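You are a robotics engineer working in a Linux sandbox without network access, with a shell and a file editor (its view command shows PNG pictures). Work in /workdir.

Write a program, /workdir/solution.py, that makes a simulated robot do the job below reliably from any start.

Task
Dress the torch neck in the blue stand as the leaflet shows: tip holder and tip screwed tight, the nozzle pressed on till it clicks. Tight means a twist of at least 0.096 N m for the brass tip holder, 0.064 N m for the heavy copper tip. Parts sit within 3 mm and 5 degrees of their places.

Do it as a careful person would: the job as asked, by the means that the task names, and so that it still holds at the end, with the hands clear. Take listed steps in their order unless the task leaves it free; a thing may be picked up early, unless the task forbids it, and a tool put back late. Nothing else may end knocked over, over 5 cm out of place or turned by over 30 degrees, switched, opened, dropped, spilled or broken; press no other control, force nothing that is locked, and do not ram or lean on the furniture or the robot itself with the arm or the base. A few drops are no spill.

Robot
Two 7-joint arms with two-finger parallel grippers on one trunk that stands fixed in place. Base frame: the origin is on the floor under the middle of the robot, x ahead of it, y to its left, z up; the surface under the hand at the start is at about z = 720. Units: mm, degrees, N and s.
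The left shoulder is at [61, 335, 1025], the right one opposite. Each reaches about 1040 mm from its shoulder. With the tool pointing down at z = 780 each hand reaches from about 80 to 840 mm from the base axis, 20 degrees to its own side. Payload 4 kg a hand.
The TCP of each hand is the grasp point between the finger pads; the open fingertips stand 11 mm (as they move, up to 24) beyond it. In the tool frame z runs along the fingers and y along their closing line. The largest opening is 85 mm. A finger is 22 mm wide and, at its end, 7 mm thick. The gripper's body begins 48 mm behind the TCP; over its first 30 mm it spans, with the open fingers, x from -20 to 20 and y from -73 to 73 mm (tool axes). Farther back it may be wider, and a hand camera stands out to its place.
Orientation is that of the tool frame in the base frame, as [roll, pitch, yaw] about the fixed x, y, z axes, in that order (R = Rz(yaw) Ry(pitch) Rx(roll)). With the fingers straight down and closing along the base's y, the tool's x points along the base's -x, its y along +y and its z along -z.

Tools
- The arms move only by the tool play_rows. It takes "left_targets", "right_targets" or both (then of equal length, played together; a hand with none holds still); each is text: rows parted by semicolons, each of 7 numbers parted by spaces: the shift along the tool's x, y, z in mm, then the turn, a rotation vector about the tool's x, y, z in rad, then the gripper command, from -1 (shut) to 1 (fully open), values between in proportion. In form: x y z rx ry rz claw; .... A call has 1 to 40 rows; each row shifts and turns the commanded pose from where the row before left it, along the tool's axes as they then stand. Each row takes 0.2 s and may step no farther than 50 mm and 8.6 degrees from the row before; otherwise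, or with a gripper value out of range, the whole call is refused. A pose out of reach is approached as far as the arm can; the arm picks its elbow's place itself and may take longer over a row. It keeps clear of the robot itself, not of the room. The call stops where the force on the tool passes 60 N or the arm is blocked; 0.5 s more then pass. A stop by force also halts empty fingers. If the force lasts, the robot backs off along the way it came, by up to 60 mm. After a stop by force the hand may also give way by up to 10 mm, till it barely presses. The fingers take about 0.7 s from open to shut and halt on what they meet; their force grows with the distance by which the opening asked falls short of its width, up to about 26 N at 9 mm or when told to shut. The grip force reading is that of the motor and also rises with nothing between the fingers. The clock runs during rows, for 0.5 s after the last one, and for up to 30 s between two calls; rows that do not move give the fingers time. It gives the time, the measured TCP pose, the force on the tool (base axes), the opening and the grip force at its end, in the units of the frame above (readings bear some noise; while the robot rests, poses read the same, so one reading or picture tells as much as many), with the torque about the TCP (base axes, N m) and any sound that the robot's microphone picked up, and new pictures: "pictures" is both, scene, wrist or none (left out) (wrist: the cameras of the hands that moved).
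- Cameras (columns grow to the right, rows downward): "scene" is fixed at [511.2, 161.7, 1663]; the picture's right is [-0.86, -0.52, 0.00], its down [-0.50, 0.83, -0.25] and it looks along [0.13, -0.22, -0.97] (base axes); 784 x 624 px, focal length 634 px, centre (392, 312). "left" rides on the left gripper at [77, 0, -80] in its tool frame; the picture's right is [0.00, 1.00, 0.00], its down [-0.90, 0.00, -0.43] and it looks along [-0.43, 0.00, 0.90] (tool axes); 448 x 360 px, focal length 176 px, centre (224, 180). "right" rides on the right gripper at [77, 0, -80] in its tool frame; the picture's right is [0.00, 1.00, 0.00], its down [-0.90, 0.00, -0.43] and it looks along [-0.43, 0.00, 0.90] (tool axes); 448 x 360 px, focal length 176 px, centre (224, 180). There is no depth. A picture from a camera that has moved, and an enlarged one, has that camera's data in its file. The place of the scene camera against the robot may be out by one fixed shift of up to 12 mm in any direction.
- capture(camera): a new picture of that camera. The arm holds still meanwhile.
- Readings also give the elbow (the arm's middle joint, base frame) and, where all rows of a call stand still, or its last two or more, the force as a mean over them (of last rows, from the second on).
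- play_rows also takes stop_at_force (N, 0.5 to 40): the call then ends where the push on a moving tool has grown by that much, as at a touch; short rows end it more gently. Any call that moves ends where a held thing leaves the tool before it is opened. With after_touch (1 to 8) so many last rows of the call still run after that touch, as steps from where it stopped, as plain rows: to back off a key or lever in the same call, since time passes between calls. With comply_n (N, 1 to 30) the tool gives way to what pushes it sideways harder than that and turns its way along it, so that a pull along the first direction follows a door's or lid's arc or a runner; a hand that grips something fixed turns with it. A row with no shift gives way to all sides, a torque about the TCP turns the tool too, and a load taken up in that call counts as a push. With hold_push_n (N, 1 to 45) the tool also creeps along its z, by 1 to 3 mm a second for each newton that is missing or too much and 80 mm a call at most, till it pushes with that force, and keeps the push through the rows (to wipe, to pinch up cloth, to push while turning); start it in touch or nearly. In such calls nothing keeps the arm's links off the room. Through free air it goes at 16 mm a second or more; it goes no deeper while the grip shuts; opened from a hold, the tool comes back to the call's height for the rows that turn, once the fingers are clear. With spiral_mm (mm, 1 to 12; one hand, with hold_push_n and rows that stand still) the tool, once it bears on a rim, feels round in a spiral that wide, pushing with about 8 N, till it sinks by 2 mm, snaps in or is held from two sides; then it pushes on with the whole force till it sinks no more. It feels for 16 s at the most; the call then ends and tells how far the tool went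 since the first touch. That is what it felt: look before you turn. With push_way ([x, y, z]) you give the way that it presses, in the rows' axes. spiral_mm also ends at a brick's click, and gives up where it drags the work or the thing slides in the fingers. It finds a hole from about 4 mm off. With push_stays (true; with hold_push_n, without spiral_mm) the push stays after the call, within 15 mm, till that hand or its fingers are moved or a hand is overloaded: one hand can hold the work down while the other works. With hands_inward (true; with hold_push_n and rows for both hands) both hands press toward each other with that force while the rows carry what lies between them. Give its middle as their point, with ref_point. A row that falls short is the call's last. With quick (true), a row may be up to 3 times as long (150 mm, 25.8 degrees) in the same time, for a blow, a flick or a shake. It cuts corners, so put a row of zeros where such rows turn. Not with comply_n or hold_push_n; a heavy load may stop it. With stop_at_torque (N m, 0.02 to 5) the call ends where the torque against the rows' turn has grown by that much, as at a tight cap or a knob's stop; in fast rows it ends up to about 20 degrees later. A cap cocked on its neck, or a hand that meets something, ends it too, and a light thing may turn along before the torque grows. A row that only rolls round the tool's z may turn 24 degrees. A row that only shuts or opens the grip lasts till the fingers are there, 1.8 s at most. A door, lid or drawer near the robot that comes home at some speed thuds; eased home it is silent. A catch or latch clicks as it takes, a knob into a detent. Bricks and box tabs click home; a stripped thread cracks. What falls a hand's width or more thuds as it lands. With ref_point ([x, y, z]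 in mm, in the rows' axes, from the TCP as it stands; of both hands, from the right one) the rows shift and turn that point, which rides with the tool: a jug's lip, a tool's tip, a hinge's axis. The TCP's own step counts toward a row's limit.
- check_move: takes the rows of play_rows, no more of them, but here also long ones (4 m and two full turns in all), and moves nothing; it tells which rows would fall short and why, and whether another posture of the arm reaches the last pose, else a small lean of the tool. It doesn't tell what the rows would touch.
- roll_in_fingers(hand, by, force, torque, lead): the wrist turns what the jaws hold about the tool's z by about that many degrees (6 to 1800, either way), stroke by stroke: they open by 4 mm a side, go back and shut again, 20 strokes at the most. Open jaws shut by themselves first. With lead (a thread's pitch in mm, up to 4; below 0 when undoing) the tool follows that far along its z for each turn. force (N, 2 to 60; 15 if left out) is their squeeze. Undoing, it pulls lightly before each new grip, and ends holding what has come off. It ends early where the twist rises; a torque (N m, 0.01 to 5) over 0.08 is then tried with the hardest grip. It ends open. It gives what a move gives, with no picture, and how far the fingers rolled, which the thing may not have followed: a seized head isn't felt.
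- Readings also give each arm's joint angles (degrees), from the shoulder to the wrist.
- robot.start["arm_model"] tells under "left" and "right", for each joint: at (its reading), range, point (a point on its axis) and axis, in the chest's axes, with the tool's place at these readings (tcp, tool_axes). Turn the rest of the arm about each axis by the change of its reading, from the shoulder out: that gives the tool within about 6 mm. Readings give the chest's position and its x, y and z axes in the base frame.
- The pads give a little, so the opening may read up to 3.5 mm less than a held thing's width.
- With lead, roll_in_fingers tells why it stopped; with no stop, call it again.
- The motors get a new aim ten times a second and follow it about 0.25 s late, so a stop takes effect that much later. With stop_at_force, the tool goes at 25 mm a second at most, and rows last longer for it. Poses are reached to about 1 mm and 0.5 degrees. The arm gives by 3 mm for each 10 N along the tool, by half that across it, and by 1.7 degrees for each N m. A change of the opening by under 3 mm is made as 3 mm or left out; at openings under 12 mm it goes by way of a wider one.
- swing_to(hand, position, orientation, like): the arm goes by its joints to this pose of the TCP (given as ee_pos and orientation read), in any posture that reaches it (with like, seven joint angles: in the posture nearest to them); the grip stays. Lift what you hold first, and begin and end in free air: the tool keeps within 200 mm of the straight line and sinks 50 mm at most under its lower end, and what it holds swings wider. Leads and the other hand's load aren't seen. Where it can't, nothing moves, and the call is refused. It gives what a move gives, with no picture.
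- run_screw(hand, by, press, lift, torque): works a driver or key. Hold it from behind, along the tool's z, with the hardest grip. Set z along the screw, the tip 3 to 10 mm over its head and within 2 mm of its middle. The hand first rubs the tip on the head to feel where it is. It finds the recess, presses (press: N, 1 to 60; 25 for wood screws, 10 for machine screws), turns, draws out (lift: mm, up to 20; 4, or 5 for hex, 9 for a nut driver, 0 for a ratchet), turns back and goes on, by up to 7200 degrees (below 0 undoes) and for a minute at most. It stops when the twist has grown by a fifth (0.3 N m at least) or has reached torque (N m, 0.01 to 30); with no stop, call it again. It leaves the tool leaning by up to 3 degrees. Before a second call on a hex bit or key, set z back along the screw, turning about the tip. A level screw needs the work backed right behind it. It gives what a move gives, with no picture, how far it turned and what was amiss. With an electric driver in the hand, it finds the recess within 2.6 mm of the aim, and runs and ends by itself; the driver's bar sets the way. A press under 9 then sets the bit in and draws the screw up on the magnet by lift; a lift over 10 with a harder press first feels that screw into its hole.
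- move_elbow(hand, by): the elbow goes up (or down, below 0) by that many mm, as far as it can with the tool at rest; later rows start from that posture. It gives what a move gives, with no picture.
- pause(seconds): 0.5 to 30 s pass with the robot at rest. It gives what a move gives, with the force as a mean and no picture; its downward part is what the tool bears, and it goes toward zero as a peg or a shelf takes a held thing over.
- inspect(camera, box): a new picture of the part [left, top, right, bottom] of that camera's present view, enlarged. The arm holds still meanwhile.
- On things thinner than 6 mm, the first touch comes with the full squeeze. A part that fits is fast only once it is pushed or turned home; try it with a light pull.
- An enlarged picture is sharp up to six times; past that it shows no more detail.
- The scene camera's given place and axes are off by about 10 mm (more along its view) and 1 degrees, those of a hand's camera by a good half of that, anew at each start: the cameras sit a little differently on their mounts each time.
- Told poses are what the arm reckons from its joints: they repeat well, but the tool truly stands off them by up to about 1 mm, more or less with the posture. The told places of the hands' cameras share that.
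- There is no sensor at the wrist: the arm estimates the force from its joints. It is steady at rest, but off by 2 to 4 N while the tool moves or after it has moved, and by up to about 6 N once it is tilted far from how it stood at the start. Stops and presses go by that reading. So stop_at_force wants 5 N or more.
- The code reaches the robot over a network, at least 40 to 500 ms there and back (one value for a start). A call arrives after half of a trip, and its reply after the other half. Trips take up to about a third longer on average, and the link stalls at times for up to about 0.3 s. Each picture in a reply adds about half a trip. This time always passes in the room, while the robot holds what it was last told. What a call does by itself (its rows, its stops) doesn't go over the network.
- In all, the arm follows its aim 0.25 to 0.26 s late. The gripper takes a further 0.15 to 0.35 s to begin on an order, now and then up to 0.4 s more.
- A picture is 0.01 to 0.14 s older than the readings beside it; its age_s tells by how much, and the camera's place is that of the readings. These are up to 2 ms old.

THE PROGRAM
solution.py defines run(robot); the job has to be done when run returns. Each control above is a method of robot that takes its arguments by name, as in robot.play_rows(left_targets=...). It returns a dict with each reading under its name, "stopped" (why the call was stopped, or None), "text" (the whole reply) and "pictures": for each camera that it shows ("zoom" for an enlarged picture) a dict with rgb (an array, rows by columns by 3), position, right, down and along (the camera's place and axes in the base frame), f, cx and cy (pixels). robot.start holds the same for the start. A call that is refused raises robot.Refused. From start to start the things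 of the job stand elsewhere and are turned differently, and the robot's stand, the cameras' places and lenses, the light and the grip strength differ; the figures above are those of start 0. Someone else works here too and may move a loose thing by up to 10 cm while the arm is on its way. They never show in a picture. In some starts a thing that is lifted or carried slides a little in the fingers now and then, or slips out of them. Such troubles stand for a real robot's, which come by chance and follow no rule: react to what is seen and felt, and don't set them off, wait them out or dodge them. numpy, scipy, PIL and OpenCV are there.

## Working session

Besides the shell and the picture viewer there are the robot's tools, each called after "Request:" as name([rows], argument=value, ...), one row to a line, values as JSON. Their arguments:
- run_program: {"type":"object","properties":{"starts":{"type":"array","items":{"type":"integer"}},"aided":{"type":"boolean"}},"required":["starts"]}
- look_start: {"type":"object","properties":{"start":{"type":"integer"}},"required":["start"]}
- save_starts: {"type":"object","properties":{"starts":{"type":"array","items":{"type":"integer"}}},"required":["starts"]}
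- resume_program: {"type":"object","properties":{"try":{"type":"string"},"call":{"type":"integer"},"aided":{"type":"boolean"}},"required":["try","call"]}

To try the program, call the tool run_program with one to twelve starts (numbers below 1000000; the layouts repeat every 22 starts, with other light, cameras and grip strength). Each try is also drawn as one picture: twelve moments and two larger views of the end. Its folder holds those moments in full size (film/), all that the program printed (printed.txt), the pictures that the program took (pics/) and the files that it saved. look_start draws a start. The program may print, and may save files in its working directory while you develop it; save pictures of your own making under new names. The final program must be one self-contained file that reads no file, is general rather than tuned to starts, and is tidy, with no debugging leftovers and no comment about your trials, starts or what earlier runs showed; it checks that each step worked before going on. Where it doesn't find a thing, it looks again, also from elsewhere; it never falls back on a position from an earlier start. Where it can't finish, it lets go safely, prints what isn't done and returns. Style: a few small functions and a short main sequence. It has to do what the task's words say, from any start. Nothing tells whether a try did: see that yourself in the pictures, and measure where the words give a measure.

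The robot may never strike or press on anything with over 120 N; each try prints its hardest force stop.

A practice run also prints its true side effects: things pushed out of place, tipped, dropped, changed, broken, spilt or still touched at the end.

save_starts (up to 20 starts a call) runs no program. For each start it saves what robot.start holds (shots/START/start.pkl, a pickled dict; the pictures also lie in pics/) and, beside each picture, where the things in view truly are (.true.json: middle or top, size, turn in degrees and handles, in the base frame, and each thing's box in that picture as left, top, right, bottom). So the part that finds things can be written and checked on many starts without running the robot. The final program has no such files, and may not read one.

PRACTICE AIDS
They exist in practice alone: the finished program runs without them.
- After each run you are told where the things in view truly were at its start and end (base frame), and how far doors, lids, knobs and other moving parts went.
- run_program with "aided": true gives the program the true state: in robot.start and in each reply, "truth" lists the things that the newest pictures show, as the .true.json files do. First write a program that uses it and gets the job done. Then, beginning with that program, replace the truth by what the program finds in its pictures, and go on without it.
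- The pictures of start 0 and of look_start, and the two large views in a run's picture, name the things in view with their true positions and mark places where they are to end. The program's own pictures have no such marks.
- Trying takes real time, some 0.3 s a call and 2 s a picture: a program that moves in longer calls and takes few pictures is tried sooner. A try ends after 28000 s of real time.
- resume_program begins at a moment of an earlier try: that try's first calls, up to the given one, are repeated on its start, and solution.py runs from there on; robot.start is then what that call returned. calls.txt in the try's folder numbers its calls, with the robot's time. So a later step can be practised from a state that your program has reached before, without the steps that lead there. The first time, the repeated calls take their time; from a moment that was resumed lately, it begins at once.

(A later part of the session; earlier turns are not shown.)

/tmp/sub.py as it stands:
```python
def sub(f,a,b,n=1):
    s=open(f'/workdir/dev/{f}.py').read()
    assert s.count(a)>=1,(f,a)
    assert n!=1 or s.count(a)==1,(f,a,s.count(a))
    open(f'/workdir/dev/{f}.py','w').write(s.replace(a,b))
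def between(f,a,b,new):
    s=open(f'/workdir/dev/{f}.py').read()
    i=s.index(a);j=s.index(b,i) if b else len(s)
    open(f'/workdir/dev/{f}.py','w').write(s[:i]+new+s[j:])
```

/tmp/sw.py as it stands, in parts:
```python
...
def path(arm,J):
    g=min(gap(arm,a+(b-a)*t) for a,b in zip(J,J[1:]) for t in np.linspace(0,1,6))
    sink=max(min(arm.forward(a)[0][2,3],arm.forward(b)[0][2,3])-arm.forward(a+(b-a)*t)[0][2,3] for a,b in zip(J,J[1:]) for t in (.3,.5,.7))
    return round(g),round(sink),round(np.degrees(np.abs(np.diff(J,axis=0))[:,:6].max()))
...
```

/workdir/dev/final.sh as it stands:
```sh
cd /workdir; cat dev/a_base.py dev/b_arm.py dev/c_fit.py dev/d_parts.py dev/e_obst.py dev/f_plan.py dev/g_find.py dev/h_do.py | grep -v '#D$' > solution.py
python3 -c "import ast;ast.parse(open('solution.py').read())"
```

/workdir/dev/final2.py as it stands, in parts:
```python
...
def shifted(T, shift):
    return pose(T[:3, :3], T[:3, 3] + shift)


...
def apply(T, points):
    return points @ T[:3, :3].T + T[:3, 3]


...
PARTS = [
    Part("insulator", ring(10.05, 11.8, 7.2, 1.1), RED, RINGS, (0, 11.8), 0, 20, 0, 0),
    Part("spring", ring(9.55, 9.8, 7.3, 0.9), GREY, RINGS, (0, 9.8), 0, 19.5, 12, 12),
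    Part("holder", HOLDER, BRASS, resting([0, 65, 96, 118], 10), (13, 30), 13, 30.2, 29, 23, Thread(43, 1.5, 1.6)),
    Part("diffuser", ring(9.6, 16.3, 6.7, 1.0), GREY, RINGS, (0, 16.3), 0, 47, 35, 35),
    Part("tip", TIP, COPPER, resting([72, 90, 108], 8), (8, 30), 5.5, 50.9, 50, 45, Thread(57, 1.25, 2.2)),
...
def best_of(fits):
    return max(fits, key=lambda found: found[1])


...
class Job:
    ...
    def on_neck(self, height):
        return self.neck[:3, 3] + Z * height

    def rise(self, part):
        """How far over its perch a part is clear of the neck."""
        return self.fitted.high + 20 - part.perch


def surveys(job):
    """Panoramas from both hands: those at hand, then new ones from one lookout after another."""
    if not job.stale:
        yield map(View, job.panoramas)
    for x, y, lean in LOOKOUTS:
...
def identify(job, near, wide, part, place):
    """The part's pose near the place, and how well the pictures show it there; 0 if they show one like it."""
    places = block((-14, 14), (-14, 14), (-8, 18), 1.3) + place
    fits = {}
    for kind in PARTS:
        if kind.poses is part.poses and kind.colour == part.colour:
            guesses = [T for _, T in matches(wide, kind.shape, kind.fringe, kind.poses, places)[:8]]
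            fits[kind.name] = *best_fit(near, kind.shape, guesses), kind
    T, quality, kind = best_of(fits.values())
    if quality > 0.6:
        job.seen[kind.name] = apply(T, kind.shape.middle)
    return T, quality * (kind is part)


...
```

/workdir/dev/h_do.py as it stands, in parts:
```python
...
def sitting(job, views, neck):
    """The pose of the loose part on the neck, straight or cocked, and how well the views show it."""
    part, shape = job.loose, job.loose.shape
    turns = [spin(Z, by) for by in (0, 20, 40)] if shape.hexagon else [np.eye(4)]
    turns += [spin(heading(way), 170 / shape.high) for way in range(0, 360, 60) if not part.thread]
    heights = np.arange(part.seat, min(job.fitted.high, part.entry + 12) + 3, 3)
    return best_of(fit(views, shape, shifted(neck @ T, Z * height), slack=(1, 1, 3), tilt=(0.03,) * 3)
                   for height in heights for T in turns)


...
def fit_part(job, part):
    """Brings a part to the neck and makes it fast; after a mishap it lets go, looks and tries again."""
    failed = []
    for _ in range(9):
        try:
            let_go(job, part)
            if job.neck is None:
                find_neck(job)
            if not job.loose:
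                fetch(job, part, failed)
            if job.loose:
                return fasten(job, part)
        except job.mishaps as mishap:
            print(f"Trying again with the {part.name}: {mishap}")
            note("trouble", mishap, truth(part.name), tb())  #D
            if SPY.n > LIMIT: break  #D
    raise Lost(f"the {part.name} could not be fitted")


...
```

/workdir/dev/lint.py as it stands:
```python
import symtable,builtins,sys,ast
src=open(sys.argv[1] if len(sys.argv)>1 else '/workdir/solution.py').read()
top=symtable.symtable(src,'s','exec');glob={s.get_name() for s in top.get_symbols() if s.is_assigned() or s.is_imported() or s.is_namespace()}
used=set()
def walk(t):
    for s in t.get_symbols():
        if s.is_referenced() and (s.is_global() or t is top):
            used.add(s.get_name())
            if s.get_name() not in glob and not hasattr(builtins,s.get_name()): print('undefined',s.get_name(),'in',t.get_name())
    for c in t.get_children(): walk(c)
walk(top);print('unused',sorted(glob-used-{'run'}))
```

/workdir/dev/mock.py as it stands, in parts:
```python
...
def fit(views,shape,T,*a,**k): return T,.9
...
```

```bash
cd /workdir; cat dev/b_arm.py; nproc; free -g; ls runs/040_start54 runs/040_start54/film; cat dev/mock.py | head -70
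```

```text
# ---------------------------------------------------------------- arms

class Arm:
    """One arm: its readings, its kinematics, its moves and its camera."""

    def __init__(self, robot, name):
        self.robot, self.name = robot, name
        self.side = 1 if name == "left" else -1
        model = robot.start["arm_model"][name]
        chest = np.array(robot.start["chest position"])
        self.zero = np.radians(model["at"])
        self.limits = np.radians(model["range"])
        self.pivots = np.array(model["point"]) + chest
        self.axes = unit(np.array(model["axis"]))
        tool = np.array(model["tool_axes"])
        self.tool = frame(np.array(model["tcp"]) + chest, tool[2], tool[0])
        self.lens = robot.start["pictures"][name]
        self.errors = np.zeros(13)      # by how much the camera is off on its mount (6), and each joint off its reading
        self.white = np.zeros(2)        # the chroma that the camera gives the grey table
        self.collar = COLLAR            # how high the camera shows the neck's collar
        self.load = None                # points of the held part, in the tool frame
        self.grasp = None               # how it was picked up
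        self.turned = 0.0               # how far the hand stands turned on a thread
        self.clear = CLEAR
        self.other, self.parked = None, True
        self.read(robot.start)
        self.aim, self.opening = self.pose, 85.0

    def read(self, reply):
        get = lambda key: np.array(reply[f"{self.name}_{key}"], float)
        told = pose(Rotation.from_euler("xyz", get("orientation"), degrees=True).as_matrix(), get("ee_pos"))
        self.joints = np.radians(get("joint angles"))
        self.pose = nudged(told, self.sway(told) @ self.errors[6:])
        self.force, self.twist, self.width = get("force"), get("ft_torque")[2], float(get("width"))
        if reply.get("stopped"):
            self.aim = self.pose
        if self.load is not None and (self.width < 6 or "left the tool" in (reply["stopped"] or "")):
            self.load = None
            raise Trouble("the part slipped out of the fingers")
        return reply

    def forward(self, joints):
        """The tool pose, its Jacobian and the elbow."""
        turns = turn(self.axes * (joints - self.zero)[:, None])
        T, pivots, axes = np.eye(4), [], []
        for R, pivot, axis in zip(turns, self.pivots, self.axes):
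            pivots.append(apply(T, pivot))
            axes.append(T[:3, :3] @ axis)
            T = T @ pose(R, pivot - R @ pivot)
        T = T @ self.tool
        return T, np.vstack([np.cross(axes, T[:3, 3] - pivots).T / 300, np.transpose(axes)]), pivots[3]

    def sway(self, T):
        """How each joint shifts and turns a pose that rides on the hand, in that pose's axes."""
        tool, J, _ = self.forward(self.joints)
        shifts = 300 * J[:3] + np.cross(J[3:].T, (T - tool)[:3, 3]).T
        return np.vstack([T[:3, :3].T @ shifts, T[:3, :3].T @ J[3:]])

    def descend(self, target, joints, easing=0):
        """Joint angles for a pose, found from the given ones and clear of the joints' ends, or None."""
        rest, weight = joints.copy(), np.array([1, 1, 2, 0, 0.2, 0.2, 0])
        low, high = (self.limits + np.radians([10, -10])).T
        low[3] = np.radians(18)
        for step in range(easing + 25):
            T, J, _ = self.forward(joints)
            miss = np.r_[(target[:3, 3] - T[:3, 3]) / 300, rotvec(target[:3, :3] @ T[:3, :3].T)]
            if step > easing and np.linalg.norm(miss) < 0.002:
                return joints
            inverse = J.T @ np.linalg.inv(J @ J.T + 0.0005 * np.eye(6))
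            change = inverse @ miss + (np.eye(7) - inverse @ J) @ (weight * (rest - joints)) * 0.3 * (step < easing)
            joints = joints + change / max(1, np.abs(change).max() / 0.4)
            if step < easing:
                joints[6] = (joints[6] + np.pi) % (2 * np.pi) - np.pi
            joints = np.clip(joints, low, high)
        return None

    def outward(self, point):
        """The level direction from the shoulder to a point."""
        return unit((point - self.pivots[1]) * [1, 1, 0])

    def spare_reach(self, target):
        return ARM - np.linalg.norm(apply(target, -HAND * Z) - self.pivots[1])

    def nears_rack(self, joints):
        T, _, elbow = self.forward(joints)
        limbs = np.linspace(elbow, [self.pivots[1], apply(T, -HAND * Z)], 20)[..., :2]
        return np.linalg.norm(np.maximum((limbs - RACK) * [1, -1], 0), axis=2).min() < 60

    def is_easy(self, joints):
        """Whether a posture is clear of the rack, with the wrist unflipped and the elbow up and not out to the side."""
        if joints is None or self.nears_rack(joints):
            return False
        x, y, z = self.forward(joints)[2]
        return joints[1] > 0 and abs(joints[4]) < 2 and z > 1000 and (x > 330 or abs(y) < 430)

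    def solve(self, target):
        """An easy posture for a pose, or None."""
        if self.spare_reach(target) < 0:
            return None
        for swivel, wrist in ((0, 70), (-35, 70), (35, 70), (0, -50)):
            joints = np.radians([-15, 50, swivel, 70, 20, wrist, 0])
            T = self.forward(joints)[0]
            joints[6] = np.arctan2(target[:3, 0] @ T[:3, 1], target[:3, 0] @ T[:3, 0]) * self.side
            joints = self.descend(target, joints, easing=15)
            if self.is_easy(joints):
                return joints
        return None

    def reaches(self, *targets):
        """Whether there are postures for all these poses that leave some reach and some roll to spare."""
        postures = (self.solve(T) if self.spare_reach(T) > 15 else None for T in targets)
        return all(joints is not None and abs(joints[6]) < 2.6 for joints in postures)

    def follow(self, poses, **options):
        """Plays one row for each pose; gives the last reply."""
        claw = np.clip(self.opening / 42.5 - 1, -1, 1)
        for first in range(0, len(poses), 40):
            part = poses[first:first + 40]
            steps = [np.linalg.inv(a) @ b for a, b in zip([self.aim] + part, part)]
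            text = "; ".join(" ".join(f"{v:.5f}" for v in [*T[:3, 3], *rotvec(T[:3, :3]), claw]) for T in steps)
            reply = self.robot.play_rows(**{f"{self.name}_targets": text}, pictures="none", **options)
            self.aim = part[-1]
            if self.read(reply)["stopped"]:
                return reply
            if np.linalg.norm(self.pose[:3, 3] - self.aim[:3, 3]) > 32:
                self.hop(self.joints, self.pose)
                raise Trouble(f"the {self.name} arm fell short")
        return reply

    def move(self, target, step=30.0):
        if np.abs(target - self.aim).max() > 0.001 and self.follow(line(self.aim, target, step))["stopped"]:
            raise Trouble(f"the {self.name} arm met something")

    def move_over(self, target, step=15.0):
        """Rises to the target's height first, if it is higher."""
        self.move(shifted(self.aim, Z * max(0, target[2, 3] - self.aim[2, 3])))
        self.move(target, step)

    def feel(self, target, force, step=4.0):
        """Moves until a touch; tells whether there was one."""
        return bool(self.follow(line(self.aim, target, step), stop_at_force=force)["stopped"])

    def settle(self, target):
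        """Moves, then takes up what is left over, and keeps that correction for the moves that follow."""
        self.move(target)
        for _ in range(3):
            miss = target[:3, 3] - self.pose[:3, 3]
            if 0.4 < np.linalg.norm(miss) < 5:
                self.move(shifted(self.aim, 0.8 * miss))
        self.aim = target

    def grip(self, opening):
        if opening:
            self.load = None
        self.opening = opening
        self.follow([self.aim] * 2)

    def hop(self, joints, target=None):
        """One short swing to a posture."""
        target = self.forward(joints)[0] if target is None else target
        self.aim = self.pose
        self.read(self.robot.swing_to(hand=self.name, position=target[:3, 3].tolist(),
                                      orientation=euler(target), like=np.degrees(joints).tolist()))
        if np.linalg.norm(self.pose[:3, 3] - target[:3, 3]) > 10:
            self.aim = self.pose
            raise Trouble(f"the {self.name} arm was held up")
        self.aim = target

    def cleared(self, T):
        """The pose, lifted clear of everything on the table and drawn back into reach."""
        points = np.vstack([fingers(max(self.opening, self.width)), BODY] + [self.load] * (self.load is not None))
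        return self.drawn_in(shifted(T, Z * max(0, self.clear - apply(T, points)[:, 2].min())))

    def drawn_in(self, T):
        for _ in range(60):
            if self.spare_reach(T) < 16:
                T = shifted(T, -4 * self.outward(apply(T, -HAND * Z)))
        return T

    def swing(self, target):
        """Rises, and goes over everything on the table to above the target."""
        start, end = self.cleared(self.aim), self.cleared(target)
        last = self.solve(end)
        if last is None:
            raise Trouble(f"the {self.name} arm can't reach {target[:3, 3].round()}")
        if not self.other.parked:
            self.other.park()
        self.parked = False
        self.move(start)
        first = self.joints
        count = int(np.abs((last - first) * [1, 1, 1, 1, 0.7, 1, 0.35]).max() / 0.6) + 1
        for t in np.arange(1, count) / count:
            guess = first + (last - first) * t
            T = self.cleared(pose(self.forward(guess)[0][:3, :3], (start + (end - start) * t)[:3, 3]))
            joints = self.descend(T, guess)
            while joints is not None and self.nears_rack(joints) and T[1, 3] > -100:
                T = shifted(T, -35 * Y)
                joints = self.descend(T, guess)
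            self.hop(joints if self.is_easy(joints) else guess, T)
        self.hop(last, end)

    def unfold(self):
        """From any posture into the one that the other moves start from."""
        if self.joints[1] < 0:
            self.read(self.robot.move_elbow(hand=self.name, by=200))
            for shoulder in (self.joints[0], 0):
                self.hop(np.r_[shoulder, 0, shoulder, np.radians([90, 0, 90]), self.joints[6]])
        self.park()

    def park(self):
        self.swing(frame(np.array([480, 400 * self.side, 1000]), -Z, X))
        self.parked = True

    def leaning(self, places, local, lean=15):
        """Tool poses, all turned alike and leaning outward, that bring a point of the tool to each of the places."""
        upright = frame(0, -Z, self.outward(np.mean(places, axis=0)))
        for lean in range(lean, 70, 5):
            T = upright @ spin(Y, lean)
            poses = [shifted(T, place - apply(T, local)) for place in places]
            if min(map(self.spare_reach, poses)) > 35:
                break
        return poses

    def zoom(self, box):
        picture = self.robot.inspect(camera=self.name, box=[float(v) for v in box])["pictures"]["zoom"]
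        told = frame(*(np.array(picture[key], float) for key in ("position", "along", "right")))
        centre = np.array([picture["cx"], picture["cy"]]) - 0.5
        return Picture(picture["rgb"], picture["f"], centre, self, told, np.hstack([np.eye(6), self.sway(told)]))

    def look(self, target, half):
        """An enlarged view that shows about half mm to each side of the target."""
        self.read(self.robot.pause(seconds=0.5))
        local = apply(np.linalg.inv(nudged(self.pose @ CAMERA, self.errors[:6])), target)
        size, f = np.array(self.lens["rgb"].shape[1::-1]), self.lens["f"]
        reach = size * np.clip(half * f / local[2] / size[1], 1 / 12, 1 / 2)
        middle = np.clip(local[:2] / local[2] * f + [self.lens["cx"], self.lens["cy"]], reach, size - reach)
        return View(self.zoom([*middle - reach, *middle + reach]))

    def panorama(self):
        """A picture of all that the camera sees beyond the fingers, put together from enlarged ones."""
        self.read(self.robot.pause(seconds=0.5))
        tile = np.tile(self.lens["rgb"].shape[1::-1], 2) / 4
        tiles = [[self.zoom(tile * [c, r, c + 1, r + 1]) for c in range(4)] for r in range(3)]
        rows = [joined([tile.rgb for tile in row]).swapaxes(0, 1) for row in tiles]
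        picture = tiles[0][0]._replace(rgb=joined(rows).swapaxes(0, 1))
        chroma = View(picture).chroma()[::8, ::8].reshape(-1, 2)
        grey = np.median(chroma, axis=0)
        for _ in range(3):
            grey = np.median(chroma[(np.abs(chroma - grey) < 0.15).all(1)], axis=0)
        self.white = self.white + grey * (not self.white.any())
        return picture
2
               total        used        free      shared  buff/cache   available
Mem:               3           0           3           0           0           3
Swap:              0           0           0
runs/040_start54:
calls.txt
film
film.png
pics
printed.txt
solution.py

runs/040_start54/film:
00_0s.png
01_50s.png
02_87s.png
03_148s.png
04_218s.png
05_354s.png
06_500s.png
07_727s.png
08_858s.png
09_1058s.png
10_1238s.png
11_1456s.png
import os;os.environ['MODS']='a_base b_arm c_fit d_parts e_obst f_plan g_find h_do'
exec(open('/workdir/dev/off.py').read())
strokes=[];LIMIT=1e9
class SPY: n=0;last={"left_finger_force":0,"right_finger_force":0}
def note(*a): print('   ',*[round(float(v),2) if isinstance(v,(float,np.floating)) else v for v in a]) if a[0] in os.environ.get('SHOW','grasp').split() else 0
truth=lambda n:0
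turn_of=lambda *a:''
import traceback
tb=lambda:' '.join(f'{f.name}:{f.lineno}' for f in traceback.extract_tb(sys.exc_info()[2]))
class Mock:
    class Refused(Exception): pass
    def __init__(s,k):
        s.start=pickle.load(open(f'/workdir/shots/{k}/start.pkl','rb'));s.A=arms_of(k);s.w={'left':85,'right':85};s.t=0;s.n=0;s.width=20;s.floor=None
        for a in s.A.values(): a.joints=a.solve(frame(np.array([480,400*a.side,1000.]),-Z,X));a.pose=a.forward(a.joints)[0]
        s.start={**s.start,**s.reply()}
    def reply(s,stopped=None):
        s.n+=1;r=dict(stopped=stopped,text='heard: snap',time=s.t)
        for n,a in s.A.items():
            r.update({n+'_ee_pos':a.pose[:3,3],n+'_orientation':euler(a.pose),n+'_joint angles':np.degrees(a.joints),n+'_force':[0,0,0],n+'_ft_torque':[0,0,.3*(s.w[n]<22)],n+'_width':s.w[n]})
        return r
    def play_rows(s,left_targets=None,right_targets=None,**k):
        n='left' if left_targets else 'right';a=s.A[n];rows=[np.array(r.split(),float) for r in (left_targets or right_targets).split(';')]
        assert len(rows)<=40
        for r in rows:
            assert np.linalg.norm(r[:3])<=50 and np.degrees(np.linalg.norm(r[3:6]))<=(25.8 if k.get('quick') else 8.6),r
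            a.pose=nudged(a.pose,r[:6]);s.t+=.2
            j=a.descend(a.pose,a.joints)
            if j is None: print('      !! unreachable',n,a.pose[:3,3],round(a.spare_reach(a.pose)),np.degrees(a.joints).round(),' '.join(f.name for f in traceback.extract_stack()[-6:-1]))
            else: a.joints=j
        s.w[n]=(r[6]+1)*42.5 or s.width;s.t+=.7
        return s.reply()
    def swing_to(s,hand,position,orientation,like):
        a=s.A[hand];a.pose=pose(Rotation.from_euler('xyz',orientation,degrees=True).as_matrix(),position);a.joints=np.radians(like);s.t+=3;return s.reply()
    def pause(s,seconds): s.t+=seconds;return s.reply()
    def inspect(s,camera,box):
        C=s.A[camera].pose@CAMERA;s.t+=.4
        return dict(pictures=dict(zoom=dict(rgb=np.zeros((8,8,3),np.uint8)+100,position=C[:3,3],along=C[:3,2],right=C[:3,0],f=800,cx=4,cy=4)))
def fit(views,shape,T,*a,**k): return T,.9
POSES=pickle.load(open('/workdir/dev/poses.pkl','rb'))
def dry(k,neck=None):
    rb=Mock(k);job=Job(rb)
    stud=pickle.load(open(f'/workdir/dev/mounts{k}.pkl','rb'))['left'][1];stud=stud[:3,3] if stud.ndim==2 else stud
    job.neck=pose(np.eye(3),stud if neck is None else neck);print('start',k,job.neck[:3,3])
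    G=globals();G['free_spot']=lambda job,arm:np.array([600,120*arm.side,720.])
    def find_part(job,part):
        T=POSES[k][part.name]
        if part.name in job.seen:
            a=next(a for a in job.arms if not a.parked);T=along(a.aim,25*Z)@np.linalg.inv(a.grasp.tool)@a.grasp.part;T=shifted(T,5*Z)
            return T,None
        f=f'/tmp/rel{k}{part.name}.npy'
        return T,np.load(f) if os.path.exists(f) else None
    G['relief']=lambda views,body:np.array([[0,0,2000.]]) if views is None else views
    G['find_part']=find_part
    G.setdefault('pu',pick_up)
    def pick(part,grasp): rb.width=grasp.width;return pu(part,grasp)
    G['pick_up']=pick
    def sitting(job,views,neck):
        job.count=getattr(job,'count',{});c=job.count[job.loose.name]=job.count.get(job.loose.name,0)+1
        return shifted(neck,Z*(job.loose.perch if c==1 else job.loose.seat)),.9
    G['sitting']=sitting;G['lower']=lambda job,arm,part,held:(arm.move(shifted(arm.aim,Z*(part.perch-(arm.pose@held)[2,3]+job.neck[2,3]))),part.perch)[1]
    try:
        for part in PARTS: print('  ',part.name);fit_part(job,part)
    except Lost as e: print(e)
    print('calls',rb.n,'time',round(rb.t))
if __name__=='__main__':
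    for k in sys.argv[1:]: dry(int(k))
```

```bash
cd /workdir; python3 - <<'E'
import sys; sys.path.insert(0,'/tmp')
from sub import *
sub('g_find','''        return self.fitted.high + 20 - part.perch
''','''        return self.fitted.high + 20 - part.perch

    def buries(self, part, middles):
        """Which of these places would put the part lower on the neck than it can go."""
        x, y, z = (middles - self.on_neck(part.shape.middle[2])).T
        return (np.hypot(x, y) < 15) & (z > -25) & (z < part.seat - 4)
''')
sub('g_find','''    fits = {}
    for kind in PARTS:''','''    places, fits = places[~job.buries(part, places)], {}
    for kind in PARTS:''')
sub('g_find','''    if quality > 0.6:
        job.seen[kind.name]''','''    quality *= not job.buries(part, apply(T, kind.shape.middle))
    if quality > 0.6:
        job.seen[kind.name]''')
sub('h_do','''    return best_of(fit(views, shape, shifted(neck @ T, Z * height), slack=(1, 1, 3), tilt=(0.03,) * 3)
                   for height in heights for T in turns)
''','''    fits = (fit(views, shape, shifted(neck @ T, Z * height), slack=(1, 1, 3), tilt=(0.03,) * 3)
            for height in heights for T in turns)
    return best_of((T, quality * (not job.buries(part, apply(T, shape.middle)))) for T, quality in fits)
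''')
sub('h_do','for _ in range(9):\n        try:','for _ in range(12):\n        try:')
E
python3 dev/lint.py; timeout 500 python3 dev/mock.py 2 2>&1 | tail -20; cat /tmp/list.py; grep -n "" runs/040_start54/calls.txt | sed -n 1,5p; ls runs/040_start54/pics | wc -l
```

```text
unused []
start 2 [706.29  51.94 798.56]
   insulator
    grasp [('left', 1.03, True, 6, 6)]
   spring
    grasp [('left', 2.78, True, 20, 20)]
   holder
    grasp [('left', 1.38, True, 6, 90)]
   diffuser
    grasp [('right', 1.68, True, 20, 20)]
   tip
    grasp [('right', 0.43, True, 1, 90)]
   nozzle
    grasp [('right', 0.62, True, 0, 90)]
calls 396 time 791
import glob,json,os,sys,numpy as np
from PIL import Image,ImageDraw
run,lo,hi=sys.argv[1],int(sys.argv[2]),int(sys.argv[3]);cols=int(sys.argv[4]) if len(sys.argv)>4 else 8;W=1800//cols;H=W*360//448
fs=[f for f in sorted(glob.glob(f'/workdir/runs/{run}/pics/*zoom.png'),key=lambda f:int(os.path.basename(f).split('_')[0])) if lo<=int(os.path.basename(f).split('_')[0])<=hi]
keep=[]
for f in fs:
    p=json.load(open(f.replace('.png','.json')))
    if p['f']>760 or len(sys.argv)>5: keep.append((f,p))
S=Image.new('RGB',(W*cols,H*((len(keep)+cols-1)//cols)))
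for i,(f,p) in enumerate(keep):
    im=Image.open(f).convert('RGB').resize((W,H),Image.LANCZOS);ImageDraw.Draw(im).text((3,3),os.path.basename(f)[:4]+str(np.round(p['position']).astype(int).tolist()),fill=(255,255,0));S.paste(im,(i%cols*W,i//cols*H))
S.save('/tmp/a.png');print(len(fs),len(keep))
1:1 4.2 s swing_to
2:2 8.4 s swing_to
3:3 11.0 s swing_to
4:4 14.1 s swing_to
5:5 17.1 s swing_to
688
```

View /workdir/runs/040_start54/film.png

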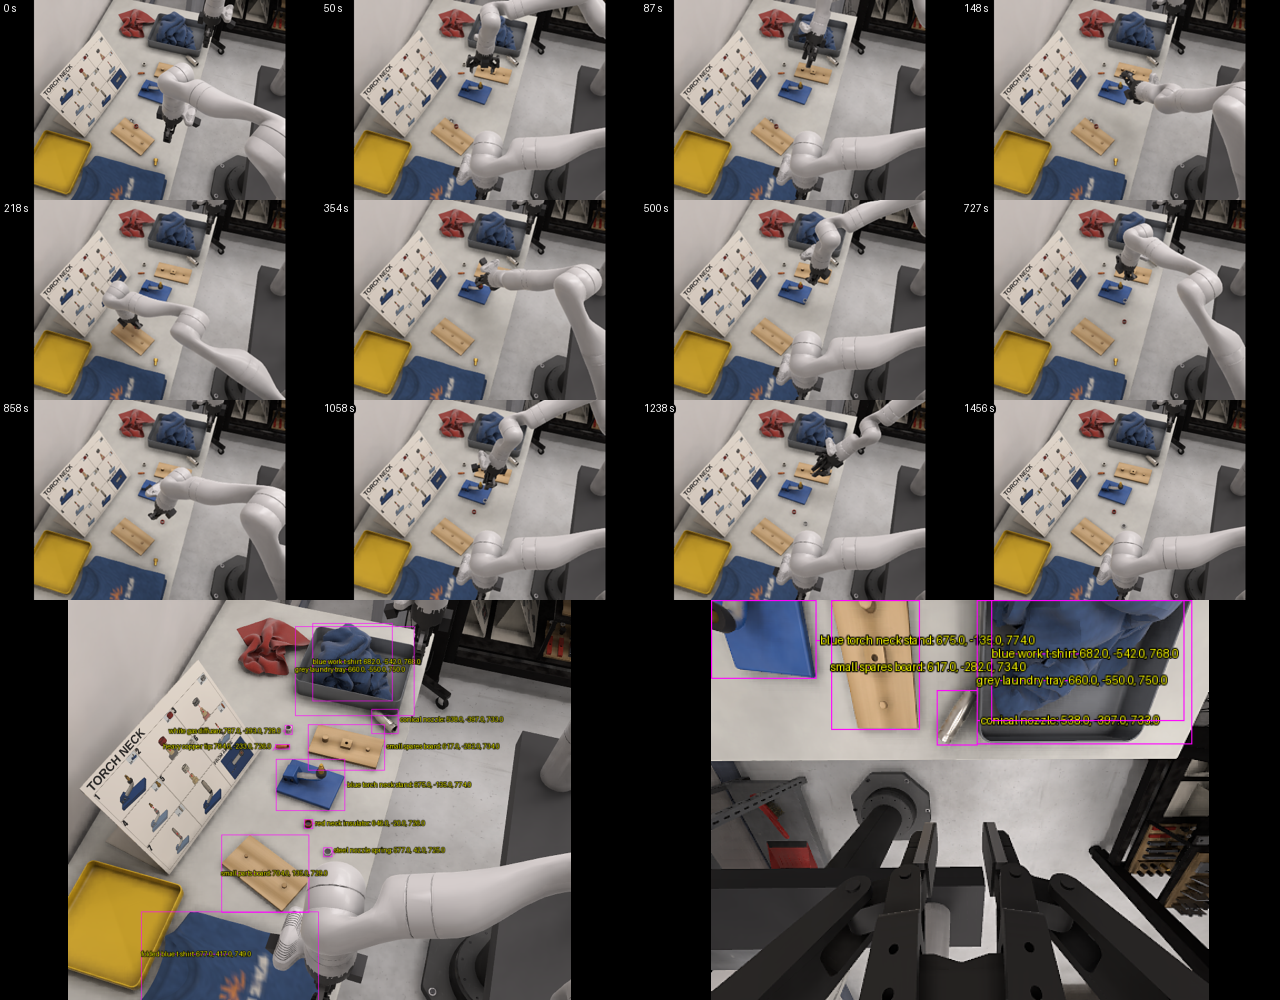

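```bash
cd /workdir; sh dev/final.sh; cp solution.py dev/final3.py; grep -c "" solution.py; grep -n "#D\|note(\|SPY\|pickle\|open(" solution.py; awk 'length>120' solution.py | wc -l; df -h /workdir | tail -1
```

```text
1403
0
/dev/vda        252G   17G   65G  21% /
```

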